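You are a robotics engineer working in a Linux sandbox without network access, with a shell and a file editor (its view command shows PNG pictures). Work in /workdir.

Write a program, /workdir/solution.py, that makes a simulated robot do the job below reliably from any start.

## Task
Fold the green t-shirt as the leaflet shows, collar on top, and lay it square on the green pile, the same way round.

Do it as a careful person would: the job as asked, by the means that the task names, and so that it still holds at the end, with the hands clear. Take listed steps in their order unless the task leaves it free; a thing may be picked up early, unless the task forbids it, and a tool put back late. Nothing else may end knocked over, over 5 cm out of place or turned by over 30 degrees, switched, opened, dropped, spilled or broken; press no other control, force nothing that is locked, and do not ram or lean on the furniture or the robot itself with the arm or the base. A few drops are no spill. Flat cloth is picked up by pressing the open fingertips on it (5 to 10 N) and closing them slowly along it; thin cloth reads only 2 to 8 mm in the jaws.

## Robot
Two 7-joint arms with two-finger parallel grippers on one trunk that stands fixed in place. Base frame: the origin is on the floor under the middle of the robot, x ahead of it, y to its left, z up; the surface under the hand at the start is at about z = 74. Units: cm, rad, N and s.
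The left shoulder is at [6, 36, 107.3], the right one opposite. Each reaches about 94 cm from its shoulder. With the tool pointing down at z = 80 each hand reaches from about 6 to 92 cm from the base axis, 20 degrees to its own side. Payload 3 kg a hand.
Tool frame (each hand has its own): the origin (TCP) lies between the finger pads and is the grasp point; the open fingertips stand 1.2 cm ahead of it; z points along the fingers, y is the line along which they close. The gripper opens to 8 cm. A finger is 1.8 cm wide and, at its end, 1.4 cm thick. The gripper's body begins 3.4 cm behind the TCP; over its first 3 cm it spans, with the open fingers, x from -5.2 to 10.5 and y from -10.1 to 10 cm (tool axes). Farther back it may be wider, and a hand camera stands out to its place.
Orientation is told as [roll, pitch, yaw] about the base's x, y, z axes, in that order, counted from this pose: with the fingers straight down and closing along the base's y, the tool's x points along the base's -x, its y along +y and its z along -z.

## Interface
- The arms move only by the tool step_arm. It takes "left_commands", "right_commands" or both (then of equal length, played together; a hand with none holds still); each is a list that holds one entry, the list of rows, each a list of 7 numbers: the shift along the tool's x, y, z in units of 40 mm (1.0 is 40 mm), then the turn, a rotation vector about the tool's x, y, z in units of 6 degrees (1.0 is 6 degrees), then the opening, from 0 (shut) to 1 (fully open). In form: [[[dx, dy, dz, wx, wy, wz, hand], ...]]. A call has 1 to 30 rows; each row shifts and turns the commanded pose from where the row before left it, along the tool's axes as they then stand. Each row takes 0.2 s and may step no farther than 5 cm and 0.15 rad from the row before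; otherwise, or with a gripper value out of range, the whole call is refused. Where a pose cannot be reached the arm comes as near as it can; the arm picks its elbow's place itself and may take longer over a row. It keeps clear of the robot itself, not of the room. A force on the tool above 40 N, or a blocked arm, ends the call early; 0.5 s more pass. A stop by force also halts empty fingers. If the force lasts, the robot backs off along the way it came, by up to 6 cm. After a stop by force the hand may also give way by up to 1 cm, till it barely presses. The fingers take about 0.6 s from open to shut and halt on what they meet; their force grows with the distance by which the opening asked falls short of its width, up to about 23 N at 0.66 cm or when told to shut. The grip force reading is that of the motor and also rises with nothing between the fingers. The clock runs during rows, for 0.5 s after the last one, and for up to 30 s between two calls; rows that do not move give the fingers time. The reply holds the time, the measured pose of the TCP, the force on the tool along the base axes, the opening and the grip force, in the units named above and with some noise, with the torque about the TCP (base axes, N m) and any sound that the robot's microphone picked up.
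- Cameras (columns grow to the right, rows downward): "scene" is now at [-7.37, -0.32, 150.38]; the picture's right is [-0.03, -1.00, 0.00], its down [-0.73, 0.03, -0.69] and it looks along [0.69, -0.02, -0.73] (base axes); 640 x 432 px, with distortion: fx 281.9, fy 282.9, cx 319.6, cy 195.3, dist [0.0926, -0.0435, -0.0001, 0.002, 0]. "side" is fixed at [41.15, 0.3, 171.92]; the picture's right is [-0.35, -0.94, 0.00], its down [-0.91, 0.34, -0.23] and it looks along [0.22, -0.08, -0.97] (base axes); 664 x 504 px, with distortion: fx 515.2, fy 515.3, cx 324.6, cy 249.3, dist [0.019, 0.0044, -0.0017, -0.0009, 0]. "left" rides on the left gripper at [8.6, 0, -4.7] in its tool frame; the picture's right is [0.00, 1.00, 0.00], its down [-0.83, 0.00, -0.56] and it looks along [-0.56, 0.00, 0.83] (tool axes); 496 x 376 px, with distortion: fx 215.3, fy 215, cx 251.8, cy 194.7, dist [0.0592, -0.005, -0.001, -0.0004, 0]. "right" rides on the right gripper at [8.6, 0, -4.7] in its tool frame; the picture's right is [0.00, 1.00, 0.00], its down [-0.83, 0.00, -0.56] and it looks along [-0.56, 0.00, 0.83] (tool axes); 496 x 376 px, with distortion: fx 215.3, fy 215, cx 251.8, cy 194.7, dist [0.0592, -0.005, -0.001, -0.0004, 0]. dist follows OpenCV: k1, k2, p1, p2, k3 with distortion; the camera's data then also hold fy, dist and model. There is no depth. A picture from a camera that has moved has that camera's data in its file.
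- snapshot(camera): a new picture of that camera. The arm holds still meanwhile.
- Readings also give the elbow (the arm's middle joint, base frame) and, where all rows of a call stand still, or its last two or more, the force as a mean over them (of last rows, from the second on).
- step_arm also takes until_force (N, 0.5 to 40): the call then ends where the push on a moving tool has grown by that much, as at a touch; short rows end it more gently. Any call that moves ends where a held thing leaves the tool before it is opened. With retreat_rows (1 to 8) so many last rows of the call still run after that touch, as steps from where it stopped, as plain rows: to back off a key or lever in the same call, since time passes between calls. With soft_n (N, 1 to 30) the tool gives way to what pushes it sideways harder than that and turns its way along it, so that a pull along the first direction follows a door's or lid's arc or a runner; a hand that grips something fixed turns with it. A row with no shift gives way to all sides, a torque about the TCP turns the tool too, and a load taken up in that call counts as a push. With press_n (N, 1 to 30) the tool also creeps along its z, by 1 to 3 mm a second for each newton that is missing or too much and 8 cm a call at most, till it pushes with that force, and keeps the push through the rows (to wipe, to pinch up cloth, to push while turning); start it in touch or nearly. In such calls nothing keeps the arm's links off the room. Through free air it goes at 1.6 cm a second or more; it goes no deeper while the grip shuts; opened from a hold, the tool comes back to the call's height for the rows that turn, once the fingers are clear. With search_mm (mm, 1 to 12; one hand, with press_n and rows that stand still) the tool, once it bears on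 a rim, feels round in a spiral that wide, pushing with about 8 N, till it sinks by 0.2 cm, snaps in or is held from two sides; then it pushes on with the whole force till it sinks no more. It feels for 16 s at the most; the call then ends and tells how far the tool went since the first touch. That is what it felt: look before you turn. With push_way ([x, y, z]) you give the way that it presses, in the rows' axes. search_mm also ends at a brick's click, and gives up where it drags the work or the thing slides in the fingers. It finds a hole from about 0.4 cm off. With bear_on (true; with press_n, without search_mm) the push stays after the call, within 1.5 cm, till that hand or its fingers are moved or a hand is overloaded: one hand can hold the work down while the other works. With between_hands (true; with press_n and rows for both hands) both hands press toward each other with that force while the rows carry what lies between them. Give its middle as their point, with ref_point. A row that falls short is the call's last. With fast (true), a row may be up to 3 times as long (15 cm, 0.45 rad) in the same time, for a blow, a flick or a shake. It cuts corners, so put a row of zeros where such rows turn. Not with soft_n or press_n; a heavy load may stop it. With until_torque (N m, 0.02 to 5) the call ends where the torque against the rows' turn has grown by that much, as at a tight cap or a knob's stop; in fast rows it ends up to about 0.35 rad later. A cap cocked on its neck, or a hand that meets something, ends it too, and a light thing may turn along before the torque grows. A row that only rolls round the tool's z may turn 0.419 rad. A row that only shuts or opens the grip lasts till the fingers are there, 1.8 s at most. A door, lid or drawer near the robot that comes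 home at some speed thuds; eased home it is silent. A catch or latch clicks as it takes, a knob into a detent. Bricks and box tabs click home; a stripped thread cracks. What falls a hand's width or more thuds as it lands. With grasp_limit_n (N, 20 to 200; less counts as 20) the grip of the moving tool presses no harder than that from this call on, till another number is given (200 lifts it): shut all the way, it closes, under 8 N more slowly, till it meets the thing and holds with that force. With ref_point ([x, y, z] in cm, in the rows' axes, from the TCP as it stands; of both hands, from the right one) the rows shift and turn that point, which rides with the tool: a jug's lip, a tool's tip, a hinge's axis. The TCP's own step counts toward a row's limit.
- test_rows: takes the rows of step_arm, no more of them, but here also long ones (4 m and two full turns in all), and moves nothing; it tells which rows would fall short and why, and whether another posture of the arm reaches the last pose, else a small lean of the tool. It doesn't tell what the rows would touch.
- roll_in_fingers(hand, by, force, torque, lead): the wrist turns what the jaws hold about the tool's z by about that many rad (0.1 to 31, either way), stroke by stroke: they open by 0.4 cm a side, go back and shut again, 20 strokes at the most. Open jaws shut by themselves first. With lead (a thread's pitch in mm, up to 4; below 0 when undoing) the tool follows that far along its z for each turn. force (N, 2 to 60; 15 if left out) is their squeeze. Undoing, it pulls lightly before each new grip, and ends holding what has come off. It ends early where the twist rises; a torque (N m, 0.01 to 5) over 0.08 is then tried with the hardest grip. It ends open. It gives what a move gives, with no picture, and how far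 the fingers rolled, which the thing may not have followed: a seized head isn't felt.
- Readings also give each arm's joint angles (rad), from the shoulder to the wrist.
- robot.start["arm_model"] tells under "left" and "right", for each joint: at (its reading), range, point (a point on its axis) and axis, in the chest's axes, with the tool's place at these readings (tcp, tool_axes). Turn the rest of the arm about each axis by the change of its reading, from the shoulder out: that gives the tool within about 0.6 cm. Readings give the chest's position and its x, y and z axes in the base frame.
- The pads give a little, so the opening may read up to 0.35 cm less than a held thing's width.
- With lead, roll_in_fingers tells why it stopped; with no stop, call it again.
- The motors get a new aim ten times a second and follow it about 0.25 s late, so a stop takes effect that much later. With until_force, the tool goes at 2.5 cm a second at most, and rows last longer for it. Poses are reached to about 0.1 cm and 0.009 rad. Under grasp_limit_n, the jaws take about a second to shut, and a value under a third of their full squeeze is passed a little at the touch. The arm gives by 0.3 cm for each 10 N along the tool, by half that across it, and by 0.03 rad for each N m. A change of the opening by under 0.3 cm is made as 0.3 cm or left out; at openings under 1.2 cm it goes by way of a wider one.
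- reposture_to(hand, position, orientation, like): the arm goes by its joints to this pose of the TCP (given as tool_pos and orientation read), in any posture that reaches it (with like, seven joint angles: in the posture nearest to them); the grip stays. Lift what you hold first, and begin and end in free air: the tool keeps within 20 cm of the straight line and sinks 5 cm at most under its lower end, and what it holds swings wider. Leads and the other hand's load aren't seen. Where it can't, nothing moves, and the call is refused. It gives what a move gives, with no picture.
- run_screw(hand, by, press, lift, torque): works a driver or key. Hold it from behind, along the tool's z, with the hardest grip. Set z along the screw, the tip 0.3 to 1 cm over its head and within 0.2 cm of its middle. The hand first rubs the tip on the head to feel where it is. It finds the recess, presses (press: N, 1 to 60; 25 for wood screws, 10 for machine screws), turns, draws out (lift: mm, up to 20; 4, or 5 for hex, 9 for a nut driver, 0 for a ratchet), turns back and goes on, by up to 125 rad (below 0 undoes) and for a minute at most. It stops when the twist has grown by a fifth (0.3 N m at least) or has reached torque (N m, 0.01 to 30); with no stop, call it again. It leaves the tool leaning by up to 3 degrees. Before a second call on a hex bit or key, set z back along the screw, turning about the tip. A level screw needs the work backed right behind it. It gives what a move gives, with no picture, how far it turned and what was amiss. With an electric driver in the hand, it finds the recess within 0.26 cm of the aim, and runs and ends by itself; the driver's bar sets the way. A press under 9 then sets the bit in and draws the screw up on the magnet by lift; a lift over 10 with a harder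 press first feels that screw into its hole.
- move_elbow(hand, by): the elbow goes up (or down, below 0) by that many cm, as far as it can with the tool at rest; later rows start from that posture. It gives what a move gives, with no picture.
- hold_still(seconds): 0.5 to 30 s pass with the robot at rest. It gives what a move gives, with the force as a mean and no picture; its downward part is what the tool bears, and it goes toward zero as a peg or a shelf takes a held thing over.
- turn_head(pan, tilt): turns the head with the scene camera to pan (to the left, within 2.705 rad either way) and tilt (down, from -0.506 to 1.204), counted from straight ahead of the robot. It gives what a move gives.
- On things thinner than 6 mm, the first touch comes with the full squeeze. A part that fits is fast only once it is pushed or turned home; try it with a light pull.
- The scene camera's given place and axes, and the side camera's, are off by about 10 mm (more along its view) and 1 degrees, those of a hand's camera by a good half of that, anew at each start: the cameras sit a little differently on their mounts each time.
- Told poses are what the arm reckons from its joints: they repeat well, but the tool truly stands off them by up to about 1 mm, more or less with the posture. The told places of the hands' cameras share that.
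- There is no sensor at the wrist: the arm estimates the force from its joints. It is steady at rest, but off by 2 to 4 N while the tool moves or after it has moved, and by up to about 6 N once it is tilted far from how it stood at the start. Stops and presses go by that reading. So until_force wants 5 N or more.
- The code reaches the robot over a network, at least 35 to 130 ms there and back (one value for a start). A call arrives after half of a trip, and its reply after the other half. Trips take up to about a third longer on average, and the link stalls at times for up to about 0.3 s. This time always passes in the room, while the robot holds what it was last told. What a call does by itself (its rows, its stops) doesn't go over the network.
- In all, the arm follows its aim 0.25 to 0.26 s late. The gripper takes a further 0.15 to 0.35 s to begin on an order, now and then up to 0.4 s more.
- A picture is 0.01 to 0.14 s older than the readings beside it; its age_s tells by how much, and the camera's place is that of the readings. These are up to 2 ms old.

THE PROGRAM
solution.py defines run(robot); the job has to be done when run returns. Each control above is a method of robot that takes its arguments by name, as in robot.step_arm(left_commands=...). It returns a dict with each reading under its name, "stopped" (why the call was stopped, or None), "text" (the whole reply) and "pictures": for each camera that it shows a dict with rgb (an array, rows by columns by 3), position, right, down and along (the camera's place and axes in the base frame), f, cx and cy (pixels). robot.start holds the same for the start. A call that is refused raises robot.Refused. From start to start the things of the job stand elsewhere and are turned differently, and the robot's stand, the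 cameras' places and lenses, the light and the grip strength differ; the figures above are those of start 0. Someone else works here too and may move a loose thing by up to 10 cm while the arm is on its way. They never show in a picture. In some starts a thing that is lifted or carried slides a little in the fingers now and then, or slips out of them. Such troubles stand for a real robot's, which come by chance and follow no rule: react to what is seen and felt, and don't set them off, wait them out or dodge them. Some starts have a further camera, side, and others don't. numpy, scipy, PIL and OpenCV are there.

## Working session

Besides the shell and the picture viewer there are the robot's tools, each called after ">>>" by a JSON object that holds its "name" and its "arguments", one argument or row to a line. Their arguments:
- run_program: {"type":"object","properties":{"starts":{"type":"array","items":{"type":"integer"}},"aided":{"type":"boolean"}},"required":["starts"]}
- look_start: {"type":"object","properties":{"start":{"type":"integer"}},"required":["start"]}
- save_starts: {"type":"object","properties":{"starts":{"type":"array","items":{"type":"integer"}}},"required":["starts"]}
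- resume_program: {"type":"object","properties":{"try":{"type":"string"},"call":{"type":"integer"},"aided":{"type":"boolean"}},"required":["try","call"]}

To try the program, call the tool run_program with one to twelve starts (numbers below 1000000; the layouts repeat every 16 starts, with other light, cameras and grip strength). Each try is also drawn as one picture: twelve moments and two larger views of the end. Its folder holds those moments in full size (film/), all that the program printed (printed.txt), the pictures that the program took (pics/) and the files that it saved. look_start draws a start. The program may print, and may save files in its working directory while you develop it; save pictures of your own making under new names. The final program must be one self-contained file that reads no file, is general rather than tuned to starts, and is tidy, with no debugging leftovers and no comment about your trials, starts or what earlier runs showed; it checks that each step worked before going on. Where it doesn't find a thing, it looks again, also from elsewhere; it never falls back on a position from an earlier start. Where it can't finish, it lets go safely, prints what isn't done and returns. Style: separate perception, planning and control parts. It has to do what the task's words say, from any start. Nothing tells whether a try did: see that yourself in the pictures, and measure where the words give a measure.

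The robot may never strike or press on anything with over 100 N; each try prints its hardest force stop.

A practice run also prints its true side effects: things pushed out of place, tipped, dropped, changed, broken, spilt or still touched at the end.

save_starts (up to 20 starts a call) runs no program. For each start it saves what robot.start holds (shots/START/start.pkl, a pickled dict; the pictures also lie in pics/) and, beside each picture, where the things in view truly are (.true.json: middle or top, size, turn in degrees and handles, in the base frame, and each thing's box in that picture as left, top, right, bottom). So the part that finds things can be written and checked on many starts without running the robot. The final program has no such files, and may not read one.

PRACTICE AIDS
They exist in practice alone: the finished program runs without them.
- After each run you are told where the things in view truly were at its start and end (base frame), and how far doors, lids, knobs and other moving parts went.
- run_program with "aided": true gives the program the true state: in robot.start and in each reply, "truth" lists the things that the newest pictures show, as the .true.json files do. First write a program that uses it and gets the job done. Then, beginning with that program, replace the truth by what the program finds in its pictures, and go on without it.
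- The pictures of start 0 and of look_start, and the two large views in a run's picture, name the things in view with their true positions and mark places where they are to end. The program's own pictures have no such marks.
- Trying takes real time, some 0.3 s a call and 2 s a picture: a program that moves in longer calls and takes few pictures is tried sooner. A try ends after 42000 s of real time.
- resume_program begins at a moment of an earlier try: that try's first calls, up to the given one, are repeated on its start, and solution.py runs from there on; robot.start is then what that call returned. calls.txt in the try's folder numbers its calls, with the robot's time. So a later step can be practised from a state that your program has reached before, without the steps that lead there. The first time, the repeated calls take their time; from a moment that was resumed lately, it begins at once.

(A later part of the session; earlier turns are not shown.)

View /workdir/pics/sc0.png

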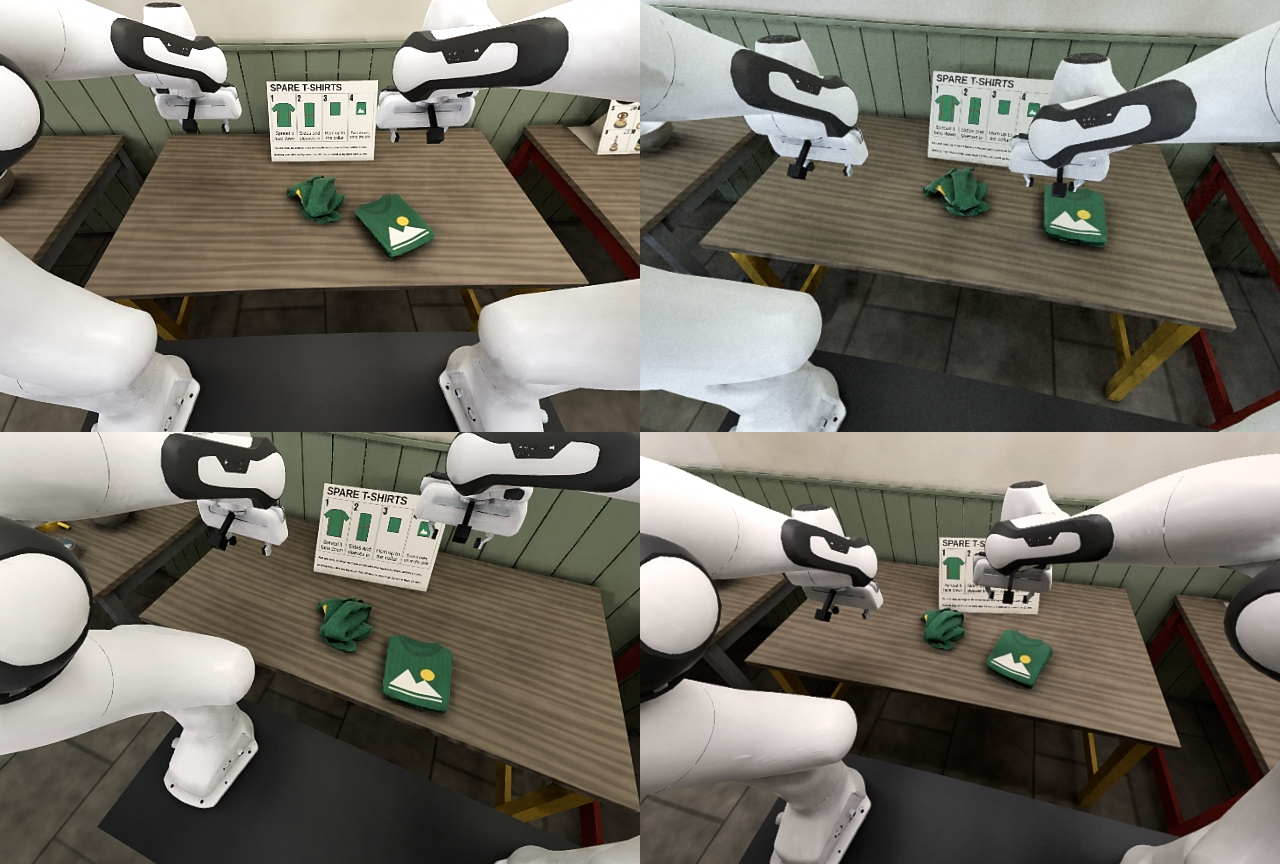

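View /workdir/pics/sc1.png

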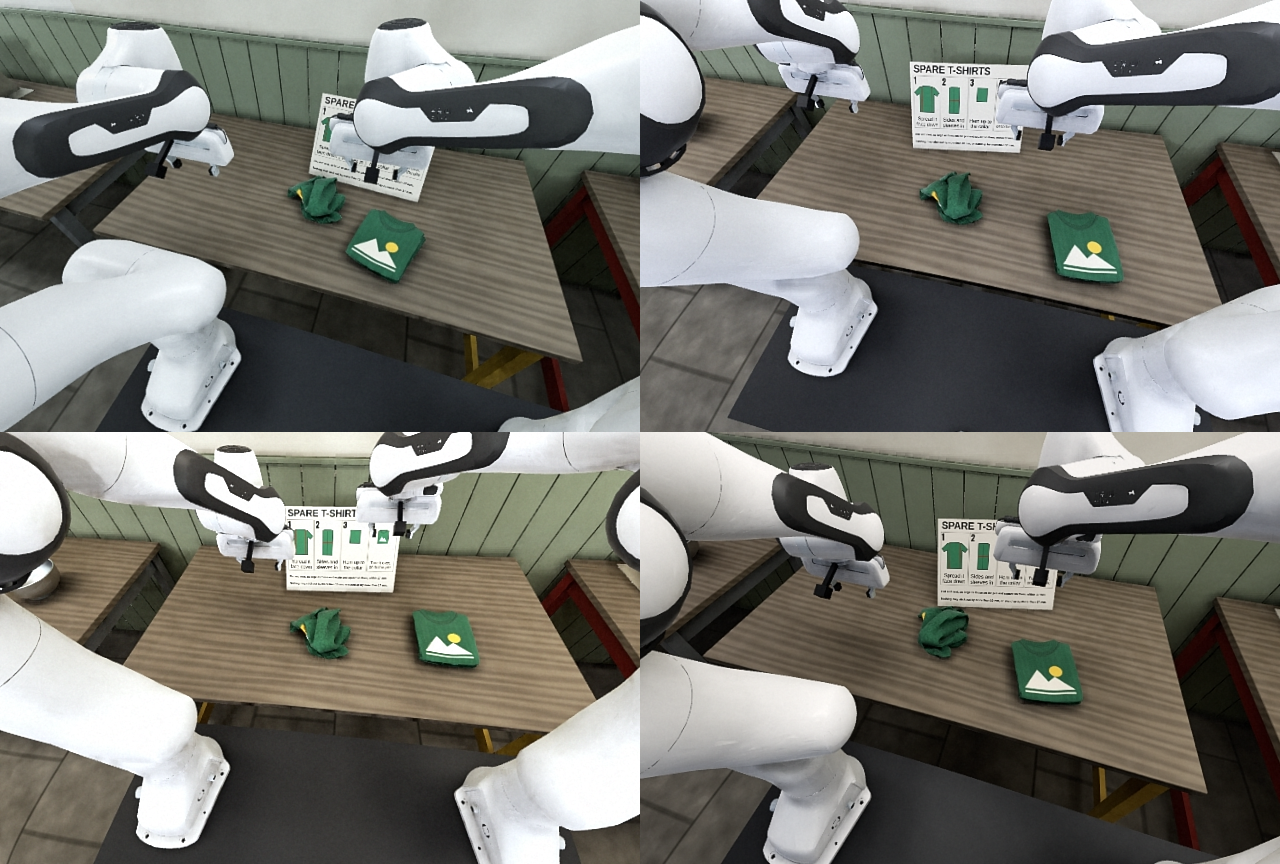

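View /workdir/pics/sc2.png

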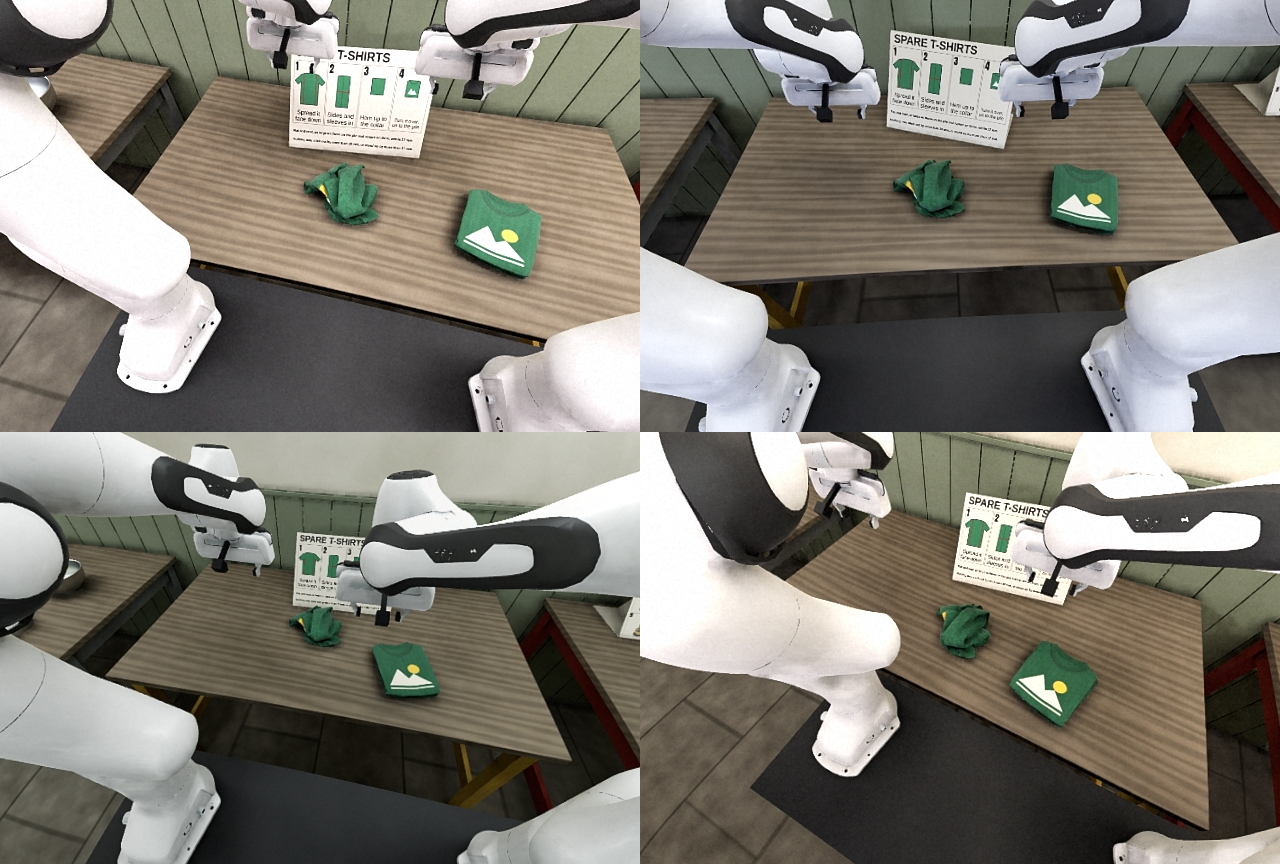

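View /workdir/pics/sc3.png

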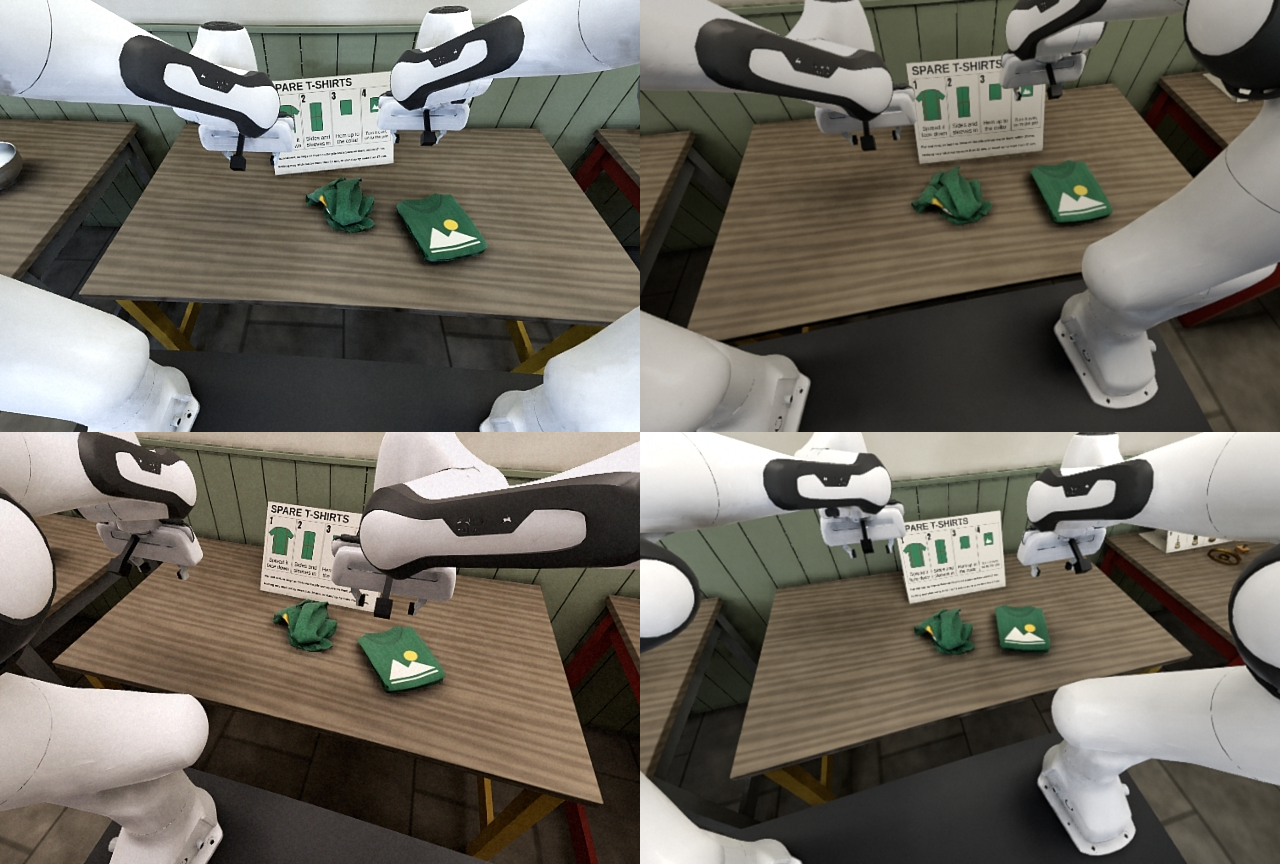

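```bash
cd /workdir; python3 -c "
import pickle,json,glob,numpy as np
for i in range(16):
    d=pickle.load(open(f'shots/{i}/start.pkl','rb'))
    print('==',i,list(d['pictures']), 'chest',d['chest position'],'head',d['head pan, tilt'],'scene',d['pictures']['scene']['position'],d['pictures']['scene']['f'], 'side',d['pictures'].get('side',{}).get('position'))
    print('   L',d['left_tool_pos'],d['left_orientation'],'R',d['right_tool_pos'],d['right_orientation'])
    t=json.load(open(f'shots/{i}/pics/000_scene.true.json'))
    for th in t['things']:
        th.pop('box'); th.pop('corners',0)
        print('   ',th)
"
```

```text
== 0 ['scene', 'right', 'left', 'side'] chest [0.0, -0.01, 107.32] head [-0.035, 0.813] scene [ -7.37  -0.32 150.38] 281.9 side [ 41.15   0.3  171.92]
   L [61.3, 29.34, 105.29] [-0.002, 0.0, 0.002] R [49.2, -24.42, 109.75] [0.0, 0.002, -0.002]
    {'name': 'green t-shirt', 'centre': [60.9, -0.6, 76.8], 'top_z': 81.3, 'own_corners': [[58.2, -6.6, 74.2], [67.3, -5.0, 74.2], [70.4, -2.3, 74.1], [52.1, -3.9, 74.1]], 'lies_open': 0.2, 'neck': [64.2, 9.0, 74.2]}
    {'name': 'folded green t-shirt', 'centre': [48.6, -24.8, 77.1], 'size': [18.9, 22.9, 2.1], 'yaw': -64.0, 'tilt': 0, 'foot_top_z': [76.1, 78.2]}
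    {'name': 'folded green t-shirt', 'centre': [49.8, -25.3, 75.0], 'size': [18.9, 22.9, 2.1], 'yaw': -67.0, 'tilt': 0, 'foot_top_z': [73.8, 76.2]}
== 1 ['scene', 'right', 'left', 'side'] chest [0.01, -0.0, 107.3] head [0.178, 0.766] scene [ -7.24   1.65 150.81] 328.7 side [ 36.67   1.82 165.89]
   L [46.0, 41.88, 101.45] [0.0, 0.002, -0.002] R [51.41, -9.43, 99.83] [0.0, 0.0, 0.002]
    {'name': 'green t-shirt', 'centre': [70.0, 15.3, 76.8], 'top_z': 81.3, 'own_corners': [[70.2, 8.8, 74.2], [77.7, 14.1, 74.2], [79.3, 17.9, 74.1], [63.5, 8.6, 74.1]], 'lies_open': 0.21, 'neck': [68.9, 25.5, 74.2]}
    {'name': 'folded green t-shirt', 'centre': [66.6, -20.5, 77.1], 'size': [18.9, 22.9, 2.1], 'yaw': -93.0, 'tilt': 0, 'foot_top_z': [76.1, 78.2]}
    {'name': 'folded green t-shirt', 'centre': [67.6, -21.7, 75.0], 'size': [18.9, 22.9, 2.1], 'yaw': -95.0, 'tilt': 0, 'foot_top_z': [73.8, 76.2]}
== 2 ['scene', 'right', 'left', 'side'] chest [0.0, 0.01, 107.29] head [0.419, 0.892] scene [ -8.47   3.53 149.54] 303.2 side [ 29.54  24.34 164.68]
   L [38.91, 42.58, 107.5] [0.0, 0.0, 0.0] R [55.54, -1.28, 110.67] [0.0, 0.0, 0.0]
    {'name': 'green t-shirt', 'centre': [52.1, 21.4, 76.8], 'top_z': 81.3, 'own_corners': [[49.1, 15.6, 74.2], [58.3, 16.7, 74.2], [61.5, 19.2, 74.1], [43.2, 18.7, 74.1]], 'lies_open': 0.2, 'neck': [56.0, 30.8, 74.2]}
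    {'name': 'folded green t-shirt', 'centre': [42.7, -4.1, 77.1], 'size': [18.9, 22.9, 2.1], 'yaw': -84.0, 'tilt': 0, 'foot_top_z': [76.1, 78.2]}
    {'name': 'folded green t-shirt', 'centre': [44.1, -4.4, 75.0], 'size': [18.9, 22.9, 2.1], 'yaw': -87.0, 'tilt': 0, 'foot_top_z': [73.8, 76.2]}
== 3 ['scene', 'right', 'left', 'side'] chest [0.01, 0.01, 107.32] head [0.232, 0.759] scene [ -7.3    2.15 150.88] 277.5 side [ 21.9   29.64 200.81]
   L [42.85, 44.27, 101.26] [0.0, 0.0, 0.0] R [54.42, 1.75, 105.06] [0.0, 0.0, 0.0]
    {'name': 'green t-shirt', 'centre': [68.4, 25.9, 76.8], 'top_z': 81.3, 'own_corners': [[64.9, 20.3, 74.2], [74.1, 20.6, 74.2], [77.6, 22.7, 74.1], [59.3, 24.0, 74.1]], 'lies_open': 0.21, 'neck': [73.2, 34.8, 74.2]}
    {'name': 'folded green t-shirt', 'centre': [59.6, -4.9, 77.1], 'size': [18.9, 22.9, 2.1], 'yaw': -107.0, 'tilt': 0, 'foot_top_z': [76.1, 78.2]}
    {'name': 'folded green t-shirt', 'centre': [60.2, -5.9, 75.0], 'size': [18.9, 22.9, 2.1], 'yaw': -110.0, 'tilt': 0, 'foot_top_z': [73.8, 76.2]}
    {'name': 't-shirt leaflet', 'centre': [91.8, 11.0, 87.3], 'size': [42.0, 19.3, 26.5], 'yaw': -80.0, 'tilt': 0, 'foot_top_z': [74.0, 100.5]}
== 4 ['scene', 'right', 'left', 'side'] chest [0.0, 0.01, 107.3] head [0.281, 0.815] scene [ -7.73   2.51 150.37] 293.3 side [ 29.16  35.02 166.92]
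   L [32.52, 43.96, 108.29] [-0.002, 0.0, 0.0] R [40.79, 4.38, 109.52] [0.0, 0.0, 0.002]
    {'name': 'green t-shirt', 'centre': [59.9, 23.0, 76.8], 'top_z': 81.3, 'own_corners': [[59.0, 16.5, 74.2], [67.3, 20.5, 74.2], [69.5, 23.9, 74.1], [52.4, 17.5, 74.1]], 'lies_open': 0.2, 'neck': [60.6, 33.1, 74.2]}
    {'name': 'folded green t-shirt', 'centre': [47.4, -2.2, 77.1], 'size': [18.9, 22.9, 2.1], 'yaw': -108.0, 'tilt': 0, 'foot_top_z': [76.1, 78.2]}
    {'name': 'folded green t-shirt', 'centre': [48.0, -3.2, 75.0], 'size': [18.9, 22.9, 2.1], 'yaw': -110.0, 'tilt': 0, 'foot_top_z': [73.8, 76.2]}
== 5 ['scene', 'right', 'left', 'side'] chest [0.01, 0.0, 107.3] head [0.208, 0.923] scene [ -8.24   1.71 149.43] 273.4 side [ 30.82  15.37 171.13]
   L [46.09, 46.09, 105.78] [-0.002, 0.0, 0.0] R [40.61, -6.08, 108.82] [0.0, 0.0, 0.0]
    {'name': 'green t-shirt', 'centre': [44.9, 14.8, 76.8], 'top_z': 81.3, 'own_corners': [[44.8, 8.3, 74.2], [52.5, 13.2, 74.2], [54.4, 16.8, 74.1], [38.1, 8.5, 74.1]], 'lies_open': 0.21, 'neck': [44.5, 25.0, 74.2]}
    {'name': 'folded green t-shirt', 'centre': [35.5, -25.5, 77.1], 'size': [18.9, 22.9, 2.1], 'yaw': -83.0, 'tilt': 0, 'foot_top_z': [76.1, 78.2]}
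    {'name': 'folded green t-shirt', 'centre': [36.9, -25.8, 75.0], 'size': [18.9, 22.9, 2.1], 'yaw': -86.0, 'tilt': 0, 'foot_top_z': [73.8, 76.2]}
== 6 ['scene', 'right', 'left', 'side'] chest [-0.02, 0.01, 107.3] head [0.087, 0.895] scene [ -7.91   0.74 149.67] 267.9 side [ 31.56  12.03 168.78]
   L [53.29, 25.23, 100.12] [0.0, -0.004, -0.002] R [60.5, -10.31, 107.13] [0.0, 0.0, 0.0]
    {'name': 'green t-shirt', 'centre': [49.8, 7.7, 76.8], 'top_z': 81.3, 'own_corners': [[48.2, 1.3, 74.2], [56.9, 4.5, 74.2], [59.5, 7.6, 74.1], [41.7, 3.0, 74.1]], 'lies_open': 0.2, 'neck': [51.5, 17.7, 74.2]}
    {'name': 't-shirt leaflet', 'centre': [81.3, 3.4, 87.3], 'size': [42.0, 19.3, 26.5], 'yaw': -88.0, 'tilt': 0, 'foot_top_z': [74.0, 100.5]}
    {'name': 'folded green t-shirt', 'centre': [51.1, -32.0, 77.1], 'size': [18.9, 22.9, 2.1], 'yaw': -91.0, 'tilt': 0, 'foot_top_z': [76.1, 78.2]}
    {'name': 'folded green t-shirt', 'centre': [52.1, -33.0, 75.0], 'size': [18.9, 22.9, 2.1], 'yaw': -94.0, 'tilt': 0, 'foot_top_z': [73.8, 76.2]}
== 7 ['scene', 'right', 'left', 'side'] chest [0.01, 0.02, 107.32] head [0.271, 0.826] scene [ -7.76   2.39 150.27] 297.3 side [ 40.45  -5.53 167.96]
   L [42.78, 44.48, 100.77] [0.0, -0.002, 0.0] R [48.5, 0.5, 109.65] [0.0, 0.0, 0.0]
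    {'name': 'green t-shirt', 'centre': [58.2, 27.1, 76.8], 'top_z': 81.3, 'own_corners': [[54.3, 21.8, 74.2], [63.5, 21.5, 74.2], [67.1, 23.4, 74.1], [48.9, 25.8, 74.1]], 'lies_open': 0.2, 'neck': [63.5, 35.8, 74.2]}
    {'name': 'folded green t-shirt', 'centre': [50.5, -7.4, 77.1], 'size': [18.9, 22.9, 2.1], 'yaw': -76.0, 'tilt': 0, 'foot_top_z': [76.1, 78.2]}
    {'name': 'folded green t-shirt', 'centre': [51.9, -7.3, 75.0], 'size': [18.9, 22.9, 2.1], 'yaw': -79.0, 'tilt': 0, 'foot_top_z': [73.8, 76.2]}
== 8 ['scene', 'right', 'left', 'side'] chest [0.01, 0.01, 107.31] head [0.204, 0.929] scene [ -8.28   1.67 149.38] 313.9 side [ 58.75   2.84 201.35]
   L [58.78, 22.22, 105.33] [0.0, 0.0, 0.0] R [54.23, -14.93, 107.14] [0.002, 0.002, 0.0]
    {'name': 'green t-shirt', 'centre': [46.2, 5.5, 76.8], 'top_z': 81.3, 'own_corners': [[45.8, -1.0, 74.2], [53.7, 3.7, 74.2], [55.7, 7.3, 74.1], [39.1, -0.6, 74.1]], 'lies_open': 0.2, 'neck': [46.0, 15.7, 74.2]}
    {'name': 't-shirt leaflet', 'centre': [73.3, 6.6, 87.3], 'size': [42.0, 19.3, 26.5], 'yaw': -84.0, 'tilt': 0, 'foot_top_z': [74.0, 100.5]}
    {'name': 'folded green t-shirt', 'centre': [43.1, -35.2, 77.1], 'size': [18.9, 22.9, 2.1], 'yaw': -106.0, 'tilt': 0, 'foot_top_z': [76.1, 78.2]}
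    {'name': 'folded green t-shirt', 'centre': [43.7, -36.3, 75.0], 'size': [18.9, 22.9, 2.1], 'yaw': -109.0, 'tilt': 0, 'foot_top_z': [73.8, 76.2]}
== 9 ['scene', 'right', 'left', 'side'] chest [-0.01, 0.0, 107.3] head [-0.051, 0.894] scene [ -7.87  -0.43 149.68] 327.5 side [ 35.95   6.33 166.29]
   L [57.72, 24.54, 99.84] [-0.002, 0.002, 0.002] R [49.52, -21.76, 105.37] [0.0, 0.0, 0.0]
    {'name': 'green t-shirt', 'centre': [53.7, 4.2, 76.8], 'top_z': 81.3, 'own_corners': [[52.0, -2.1, 74.2], [60.7, 0.9, 74.2], [63.4, 3.9, 74.1], [45.5, -0.3, 74.1]], 'lies_open': 0.2, 'neck': [55.6, 14.2, 74.2]}
    {'name': 'folded green t-shirt', 'centre': [48.3, -39.0, 77.1], 'size': [18.9, 22.9, 2.1], 'yaw': -108.0, 'tilt': 0, 'foot_top_z': [76.1, 78.2]}
    {'name': 'folded green t-shirt', 'centre': [48.9, -39.9, 75.0], 'size': [18.9, 22.9, 2.1], 'yaw': -111.0, 'tilt': 0, 'foot_top_z': [73.8, 76.2]}
    {'name': 't-shirt leaflet', 'centre': [86.3, -2.8, 87.3], 'size': [42.0, 19.3, 26.5], 'yaw': -108.0, 'tilt': 0, 'foot_top_z': [74.0, 100.5]}
== 10 ['scene', 'right', 'left', 'side'] chest [0.01, -0.01, 107.29] head [0.171, 0.761] scene [ -7.2    1.59 150.87] 270.9 side [ 43.92   8.12 170.42]
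   L [52.67, 34.45, 108.85] [0.0, -0.002, 0.0] R [40.86, -4.07, 109.39] [0.0, 0.0, 0.0]
    {'name': 'green t-shirt', 'centre': [68.8, 15.4, 76.8], 'top_z': 81.3, 'own_corners': [[68.1, 8.9, 74.2], [76.3, 13.1, 74.2], [78.4, 16.5, 74.1], [61.4, 9.7, 74.1]], 'lies_open': 0.2, 'neck': [69.3, 25.5, 74.2]}
    {'name': 'folded green t-shirt', 'centre': [53.8, -17.2, 77.1], 'size': [18.9, 22.9, 2.1], 'yaw': -75.0, 'tilt': 0, 'foot_top_z': [76.1, 78.2]}
    {'name': 'folded green t-shirt', 'centre': [55.1, -17.0, 75.0], 'size': [18.9, 22.9, 2.1], 'yaw': -78.0, 'tilt': 0, 'foot_top_z': [73.8, 76.2]}
== 11 ['scene', 'right', 'left', 'side'] chest [-0.0, 0.01, 107.29] head [0.482, 0.92] scene [ -9.     3.87 149.45] 270.0 side [ 48.85  34.13 175.35]
   L [40.39, 56.13, 106.81] [0.0, 0.0, 0.0] R [40.83, 4.25, 106.35] [0.0, 0.0, 0.0]
    {'name': 'green t-shirt', 'centre': [42.3, 25.7, 76.8], 'top_z': 81.3, 'own_corners': [[39.9, 19.6, 74.2], [48.9, 21.6, 74.2], [51.9, 24.3, 74.1], [33.7, 22.1, 74.1]], 'lies_open': 0.2, 'neck': [45.3, 35.4, 74.2]}
    {'name': 'folded green t-shirt', 'centre': [36.9, -5.8, 77.1], 'size': [18.9, 22.9, 2.1], 'yaw': -106.0, 'tilt': 0, 'foot_top_z': [76.1, 78.2]}
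    {'name': 'folded green t-shirt', 'centre': [37.6, -6.9, 75.0], 'size': [18.9, 22.9, 2.1], 'yaw': -109.0, 'tilt': 0, 'foot_top_z': [73.8, 76.2]}
    {'name': 't-shirt leaflet', 'centre': [74.8, 20.5, 87.3], 'size': [42.0, 19.3, 26.5], 'yaw': -81.0, 'tilt': 0, 'foot_top_z': [74.0, 100.5]}
== 12 ['scene', 'right', 'left', 'side'] chest [-0.0, 0.0, 107.31] head [0.054, 0.833] scene [ -7.49   0.49 150.21] 313.9 side [ 35.7    4.7  166.59]
   L [49.58, 20.42, 101.41] [0.0, 0.0, -0.001] R [60.49, -18.36, 100.15] [0.0, 0.0, 0.0]
    {'name': 'green t-shirt', 'centre': [59.8, -1.0, 76.8], 'top_z': 81.3, 'own_corners': [[58.3, -7.4, 74.2], [66.9, -4.2, 74.2], [69.5, -1.0, 74.1], [51.8, -5.8, 74.1]], 'lies_open': 0.21, 'neck': [61.4, 9.0, 74.2]}
    {'name': 'folded green t-shirt', 'centre': [52.3, -27.9, 77.1], 'size': [18.9, 22.9, 2.1], 'yaw': -73.0, 'tilt': 0, 'foot_top_z': [76.1, 78.2]}
    {'name': 'folded green t-shirt', 'centre': [53.7, -27.8, 75.0], 'size': [18.9, 22.9, 2.1], 'yaw': -76.0, 'tilt': 0, 'foot_top_z': [73.8, 76.2]}
    {'name': 't-shirt leaflet', 'centre': [86.7, 3.7, 87.3], 'size': [42.0, 19.3, 26.5], 'yaw': -79.0, 'tilt': 0, 'foot_top_z': [74.0, 100.5]}
== 13 ['scene', 'right', 'left', 'side'] chest [0.01, 0.0, 107.29] head [-0.195, 0.925] scene [ -8.23  -1.61 149.41] 305.6 side [ 23.27  -6.16 168.39]
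   L [48.01, 7.3, 101.09] [-0.002, -0.002, 0.0] R [57.35, -34.39, 100.72] [0.0, -0.002, 0.0]
    {'name': 'green t-shirt', 'centre': [46.5, -10.2, 76.8], 'top_z': 81.3, 'own_corners': [[46.8, -16.7, 74.2], [54.2, -11.2, 74.2], [55.8, -7.5, 74.1], [40.1, -17.0, 74.1]], 'lies_open': 0.2, 'neck': [45.3, -0.1, 74.2]}
    {'name': 't-shirt leaflet', 'centre': [71.8, -23.1, 87.3], 'size': [42.0, 19.3, 26.5], 'yaw': -92.0, 'tilt': 0, 'foot_top_z': [74.0, 100.5]}
    {'name': 'folded green t-shirt', 'centre': [42.4, -44.5, 77.1], 'size': [18.9, 22.9, 2.1], 'yaw': -89.0, 'tilt': 0, 'foot_top_z': [76.1, 78.2]}
    {'name': 'folded green t-shirt', 'centre': [43.5, -45.3, 75.0], 'size': [18.9, 22.9, 2.1], 'yaw': -92.0, 'tilt': 0, 'foot_top_z': [73.8, 76.2]}
== 14 ['scene', 'right', 'left', 'side'] chest [-0.02, -0.0, 107.31] head [0.283, 0.773] scene [ -7.5    2.59 150.75] 336.2 side [ 33.99  20.6  167.09]
   L [42.17, 52.07, 107.78] [0.0, -0.002, 0.002] R [40.84, 3.87, 110.11] [0.0, -0.002, 0.0]
    {'name': 'green t-shirt', 'centre': [65.9, 28.3, 76.8], 'top_z': 81.3, 'own_corners': [[64.9, 21.8, 74.2], [73.2, 25.7, 74.2], [75.5, 29.1, 74.1], [58.3, 22.9, 74.1]], 'lies_open': 0.21, 'neck': [66.7, 38.4, 74.2]}
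    {'name': 'folded green t-shirt', 'centre': [59.5, -1.1, 77.1], 'size': [18.9, 22.9, 2.1], 'yaw': -57.0, 'tilt': 0, 'foot_top_z': [76.1, 78.2]}
    {'name': 'folded green t-shirt', 'centre': [60.7, -1.5, 75.0], 'size': [18.9, 22.9, 2.1], 'yaw': -59.0, 'tilt': 0, 'foot_top_z': [73.8, 76.2]}
== 15 ['scene', 'right', 'left', 'side'] chest [0.0, 0.01, 107.3] head [-0.279, 0.819] scene [ -7.75  -2.49 150.33] 278.7 side [ 36.27 -20.84 171.61]
   L [63.85, 2.03, 108.87] [0.0, 0.0, -0.002] R [43.57, -42.05, 108.78] [0.0, 0.0, 0.0]
    {'name': 'green t-shirt', 'centre': [59.3, -17.2, 76.8], 'top_z': 81.3, 'own_corners': [[56.7, -23.2, 74.2], [65.7, -21.6, 74.2], [68.8, -19.0, 74.1], [50.6, -20.4, 74.1]], 'lies_open': 0.2, 'neck': [62.8, -7.6, 74.2]}
    {'name': 'folded green t-shirt', 'centre': [53.7, -43.9, 77.1], 'size': [18.9, 22.9, 2.1], 'yaw': -108.0, 'tilt': 0, 'foot_top_z': [76.1, 78.2]}
    {'name': 'folded green t-shirt', 'centre': [54.3, -44.9, 75.0], 'size': [18.9, 22.9, 2.1], 'yaw': -110.0, 'tilt': 0, 'foot_top_z': [73.8, 76.2]}
```

```bash
mkdir -p /workdir/dev && cd /workdir/dev && cat > lib0.py <<'EOF'
import time, pickle
import numpy as np, cv2
from scipy.spatial.transform import Rotation as Rot, Slerp
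DOWN = np.diag([-1.0, 1.0, -1.0])
def ori(roll=0, pitch=0, yaw=0):
    return Rot.from_euler('xyz', [roll, pitch, yaw]).as_matrix() @ DOWN
class Bot:
    def __init__(s, robot):
        s.r = robot; s.last = robot.start; s.t0 = time.time(); s.n=0
        s.grip = {h: min(1,max(0,robot.start[h + '_gripper_width'] / 8)) for h in ('left', 'right')}
        for h in s.grip:
            if robot.start[h+'_grip_force']>3: s.grip[h]=0
    def pose(s, h):
        return np.array(s.last[h + '_tool_pos'], float), ori(*s.last[h + '_orientation'])
    def note(s, tag, r):
        s.last = r; s.n+=1
        print(f"[{s.n} {time.time()-s.t0:.0f}s clk {r.get('clock')}] {tag} stop={r['stopped']} pics={list(r.get('pictures',{}))}")
        for h in ('left','right'):
            print('    ',h,r[h+'_tool_pos'],r[h+'_orientation'],'F',r[h+'_contact_force'],'w',r[h+'_gripper_width'],'g',r[h+'_grip_force'])
        for t in r.get('truth',[]) or []:
            if isinstance(t,dict) and t.get('name')=='green t-shirt': print('     truth',{k:v for k,v in t.items() if k not in('box','name')})
        return r
    def play(s, paths, tag='', **kw):
        rows = {}
        for h, path in paths.items():
            p0, R0 = s.pose(h); rr = []
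            for p, R, g in path:
                rr.append(list(R0.T @ (p - p0) / 4) + list(Rot.from_matrix(R0.T @ R).as_rotvec() / np.radians(6)) + [g])
                p0, R0 = p, R
            rows[h] = [[float(v) for v in r] for r in rr]; s.grip[h] = path[-1][2]
        n = len(next(iter(rows.values())))
        for i in range(0, n, 30):
            r = s.r.step_arm(**{h + '_commands': [rr[i:i + 30]] for h, rr in rows.items()}, **kw)
            s.note(tag, r)
            if r['stopped']: break
        return r
    def go(s, tag='', step=4.0, turn=0.13, **kw):
        """kw: left=[(p,R,g),...] waypoints"""
        way = {h: kw.pop(h) for h in ('left', 'right') if h in kw}
        way = {h: (w if isinstance(w, list) else [w]) for h, w in way.items()}
        cur = {h: (*s.pose(h), s.grip[h]) for h in way}
        paths = {h: [] for h in way}
        for k in range(len(next(iter(way.values())))):
            n = 1; tg = {}
            for h in way:
                p, R, g = way[h][k]
                p = cur[h][0] if p is None else np.array(p, float); R = cur[h][1] if R is None else R; g = cur[h][2] if g is None else g
                tg[h] = (p, R, g)
                n = max(n, int(np.ceil(np.linalg.norm(p - cur[h][0]) / step)), int(np.ceil(Rot.from_matrix(cur[h][1].T @ R).magnitude() / turn)))
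            for h in way:
                p, R, g = tg[h]; p0, R0, g0 = cur[h]; w = Rot.from_matrix(R0.T @ R).as_rotvec()
                for i in range(1, n + 1):
                    t = i / n
                    paths[h].append((p0 + t * (p - p0), R0 @ Rot.from_rotvec(w * t).as_matrix(), g0 + t * (g - g0)))
                cur[h] = tg[h]
        return s.play(paths, tag, **kw)
    def still(s, hands, grips, tag='', **kw):
        r = s.r.step_arm(**{h + '_commands': [[[0, 0, 0, 0, 0, 0, float(g)] for g in grips]] for h in hands}, **kw)
        for h in hands: s.grip[h] = grips[-1]
        return s.note(tag, r)
    def snap(s, cam):
        r = s.r.snapshot(camera=cam)
        print(f'snap {cam} {time.time()-s.t0:.0f}s', list(r.keys()) if s.n<3 else '')
        if 'left_tool_pos' in r: s.note('snap',r)
        return r['pictures'][cam]
EOF
cat > e1.py <<'EOF'
def run(robot):
    b = Bot(robot)
    r = b.go('park', left=([45,45,105],ori(),1), right=([52,-25,100],ori(0,0,0),1))
    print(r['text'])
    b.snap('scene'); b.snap('right')
    b.go('over', left=([60,0,90],ori(),1), right=([40,-50,105],ori(),1))
    b.snap('left')
    b.go('down', left=([60,0,80],ori(),1))
    r=b.go('touch', left=([60,0,74],ori(),1), until_force=6, step=1)
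    print(r['text'])
    r=b.still(['left'],np.linspace(.9,0,10),'close',press_n=7)
    print(r['text'])
    b.go('lift', left=[([60,0,100],ori(),0),([55,10,125],ori(),0)])
    b.snap('scene'); b.snap('side')
EOF
cat lib0.py e1.py > ../solution.py
```

```text
(no output)
```

>>> {"name": "run_program", "arguments": {
  "starts": [0],
  "aided": true
}}

```text
start 0: the program ran to its end; ended at 15 s after 11 calls; force stops 0; side effects: spare tee is still touched; picture: runs/002_start0/film.png
truly, at the start (base frame, cm): green t-shirt middle [60.9, -0.6, 76.8], its own corners (two of the hem, then the upper outer ends) [[58.2, -6.6, 74.2], [67.3, -5.0, 74.2], [70.4, -2.3, 74.1], [52.1, -3.9, 74.1]], the middle of its top edge [64.2, 9.0, 74.2], 20% lying open; folded green t-shirt middle [48.6, -24.8, 77.1], turned -64.0 degrees; folded green t-shirt middle [49.8, -25.3, 75.0], turned -67.0 degrees
truly, at the end (base frame, cm): green t-shirt middle [55.3, 9.3, 115.0], its own corners (two of the hem, then the upper outer ends) [[57.2, 4.6, 107.4], [60.3, 5.2, 118.6], [66.8, 8.1, 116.4], [47.4, 8.2, 92.3]], the middle of its top edge [61.6, 15.9, 109.1], 14% lying open; folded green t-shirt middle [48.6, -24.8, 77.1], turned -64.0 degrees; folded green t-shirt middle [49.8, -25.3, 75.0], turned -67.0 degrees
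ft joints allow a turn about the tool's z of: [4.887, -1.92]
chest position: [-0.01, -0.01, 107.32]
chest axes: [[1.0, 0.0, 0.0001], [0.0, 1.0, 0.0], [-0.0001, 0.0, 1.0]]
head pan, tilt: [-0.035, 0.813]
stopped in row 5 (left hand): the force on the tool changed by as much as was asked; the commanded pose now lies on the row's line, as far along as the tool got
[5 146s clk 11.8] close stop=stopped in row 5 (left hand): the held thing left the tool; the commanded pose is now the measured one pics=[]
     left [60.1, -0.1, 76.9] [-0.009, -0.01, 0.002] F [-0.6, 1.0, 2.7] w 3.77 g 2.2
     right [40.05, -50.05, 104.95] [0.002, -0.002, 0.0] F [0.5, -1.0, 0.4] w 8.0 g 0.0
     truth {'centre': [60.9, -0.6, 76.0], 'corners': [[65.8, 10.1, 74.3], [50.6, -0.6, 74.7], [52.8, -8.2, 75.4], [71.9, -1.4, 74.6]], 'top_z': 80.6, 'own_corners': [[58.4, -5.1, 74.1], [67.9, -5.0, 74.3], [70.2, -2.7, 74.1], [52.1, -3.7, 74.1]], 'lies_open': 0.18, 'neck': [65.0, 7.5, 74.2]}
clock: 11.8
left_tool_pos: [60.1, -0.1, 76.9]
left_orientation: [-0.009, -0.01, 0.002]
left_contact_force: [-0.6, 1.0, 2.7]
left_mean force: [-0.62, -0.51, 5.94]
left_torque: [0.0, 0.01, 0.09]
left_gripper_width: 3.77
left_grip_force: 2.2
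left_joint angles: [0.412, 0.764, 0.183, 1.791, -0.223, 0.592, 0.731]
left_elbow: [30.78, 23.5, 124.5]
right_tool_pos: [40.05, -50.05, 104.95]
right_orientation: [0.002, -0.002, 0.0]
right_contact_force: [0.5, -1.0, 0.4]
right_mean force: [0.31, -0.84, 0.88]
right_torque: [0.0, 0.05, 0.0]
right_gripper_width: 8.0
right_grip_force: 0.0
right_joint angles: [-0.169, -0.548, -0.215, 2.655, -0.127, 1.028, -0.288]
right_elbow: [-3.69, -36.09, 138.5]
left joints allow a turn about the tool's z of: [4.887, -1.92]
chest position: [0.0, -0.01, 107.32]
chest axes: [[1.0, 0.0, 0.0], [0.0, 1.0, 0.0], [0.0, 0.0, 1.0]]
head pan, tilt: [-0.035, 0.813]
stopped in row 5 (left hand): the held thing left the tool; the commanded pose is now the measured one
[6 213s clk 15.0] lift stop=None pics=[]
     left [55.13, 10.05, 124.84] [0.0, 0.002, 0.002] F [0.4, 0.1, -1.4] w 1.06 g 23.0
     right [40.07, -50.05, 104.94] [0.002, -0.002, 0.002] F [0.0, -1.1, -0.2] w 8.0 g 0.1
     truth {'centre': [55.2, 9.5, 115.0], 'corners': [[63.9, 16.3, 113.6], [47.1, 12.1, 122.4], [48.4, 3.1, 99.5], [67.7, 8.3, 117.5]], 'top_z': 127.9, 'own_corners': [[57.0, 4.9, 107.3], [60.3, 5.3, 118.5], [66.7, 8.4, 116.2], [47.0, 8.7, 92.4]], 'lies_open': 0.14, 'neck': [60.9, 16.7, 109.3]}
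snap scene 216s 
snap side 219s
```

```bash
cd /workdir; ls -R runs/002_start0; cat runs/002_start0/calls.txt | cut -c1-200; grep -E "^\[|^snap|stopped" runs/002_start0/printed.txt | cut -c1-300; ps aux | head -20
```

```text
runs/002_start0:
calls.txt
film
film.png
pics
printed.txt
solution.py

runs/002_start0/film:
00_0s.png
01_0s.png
02_2s.png
03_2s.png
04_9s.png
05_9s.png
06_15s.png
07_15s.png
08_15s.png
09_15s.png
10_15s.png
11_15s.png

runs/002_start0/pics:
000_left.json
000_left.png
000_right.json
000_right.png
000_scene.json
000_scene.png
000_side.json
000_side.png
002_scene.json
002_scene.png
003_right.json
003_right.png
005_left.json
005_left.png
012_scene.json
012_scene.png
013_side.json
013_side.png
1 1.8 s step_arm
2 1.8 s snapshot
3 1.9 s snapshot
4 5.0 s step_arm
5 5.1 s snapshot
6 6.2 s step_arm
7 8.5 s step_arm
8 11.8 s step_arm
9 15.0 s step_arm
10 15.1 s snapshot
11 15.1 s snapshot
[1 4s clk 1.8] park stop=None pics=[]
snap scene 5s ['stopped', 'text', 'taken', 'truth', 'pictures']
snap right 6s ['stopped', 'text', 'taken', 'truth', 'pictures']
[2 12s clk 5.0] over stop=None pics=[]
snap left 13s ['stopped', 'text', 'taken', 'truth', 'pictures']
[3 21s clk 6.2] down stop=None pics=[]
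[4 64s clk 8.5] touch stop=stopped in row 5 (left hand): the force on the tool changed by as much as was asked; the commanded pose now lies on the row's line, as far along as the tool got pics=[]
stopped in row 5 (left hand): the force on the tool changed by as much as was asked; the commanded pose now lies on the row's line, as far along as the tool got
[5 146s clk 11.8] close stop=stopped in row 5 (left hand): the held thing left the tool; the commanded pose is now the measured one pics=[]
stopped in row 5 (left hand): the held thing left the tool; the commanded pose is now the measured one
[6 213s clk 15.0] lift stop=None pics=[]
snap scene 216s 
snap side 219s 
USER       PID %CPU %MEM    VSZ   RSS TTY      STAT START   TIME COMMAND
root         1  0.2  0.3  64660 12732 ?        S<Ll 21:19   0:03 /process_api --firecracker-init --addr 0.0.0.0:2024 --max-ws-buffer-size 32768 --block-local-connections --log-vsock-port 5002 --control-vsock-port 5001 --listen-vsock-port 2024 --tcp-readiness-only --auth-required
root         2  0.0  0.0      0     0 ?        S    21:19   0:00 [kthreadd]
root         3  0.0  0.0      0     0 ?        S    21:19   0:00 [pool_workqueue_release]
root         4  0.0  0.0      0     0 ?        I<   21:19   0:00 [kworker/R-rcu_gp]
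root         5  0.0  0.0      0     0 ?        I<   21:19   0:00 [kworker/R-sync_wq]
root         6  0.0  0.0      0     0 ?        I<   21:19   0:00 [kworker/R-kvfree_rcu_reclaim]
root         7  0.0  0.0      0     0 ?        I<   21:19   0:00 [kworker/R-slub_flushwq]
root         8  0.0  0.0      0     0 ?        I<   21:19   0:00 [kworker/R-netns]
root        10  0.0  0.0      0     0 ?        I<   21:19   0:00 [kworker/0:0H-kblockd]
root        13  0.0  0.0      0     0 ?        I<   21:19   0:00 [kworker/R-mm_percpu_wq]
root        14  0.0  0.0      0     0 ?        S    21:19   0:00 [ksoftirqd/0]
root        15  0.0  0.0      0     0 ?        I    21:19   0:00 [rcu_preempt]
root        16  0.0  0.0      0     0 ?        S    21:19   0:00 [rcu_exp_par_gp_kthread_worker/0]
root        17  0.0  0.0      0     0 ?        S    21:19   0:00 [rcu_exp_gp_kthread_worker]
root        18  0.0  0.0      0     0 ?        S    21:19   0:00 [migration/0]
root        19  0.0  0.0      0     0 ?        I<   21:19   0:00 [kworker/R-vmap_drain]
root        20  0.0  0.0      0     0 ?        I<   21:19   0:00 [kworker/R-vmap_drain_helpers]
root        21  0.0  0.0      0     0 ?        S    21:19   0:00 [cpuhp/0]
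root        22  0.0  0.0      0     0 ?        S    21:19   0:00 [cpuhp/1]
```

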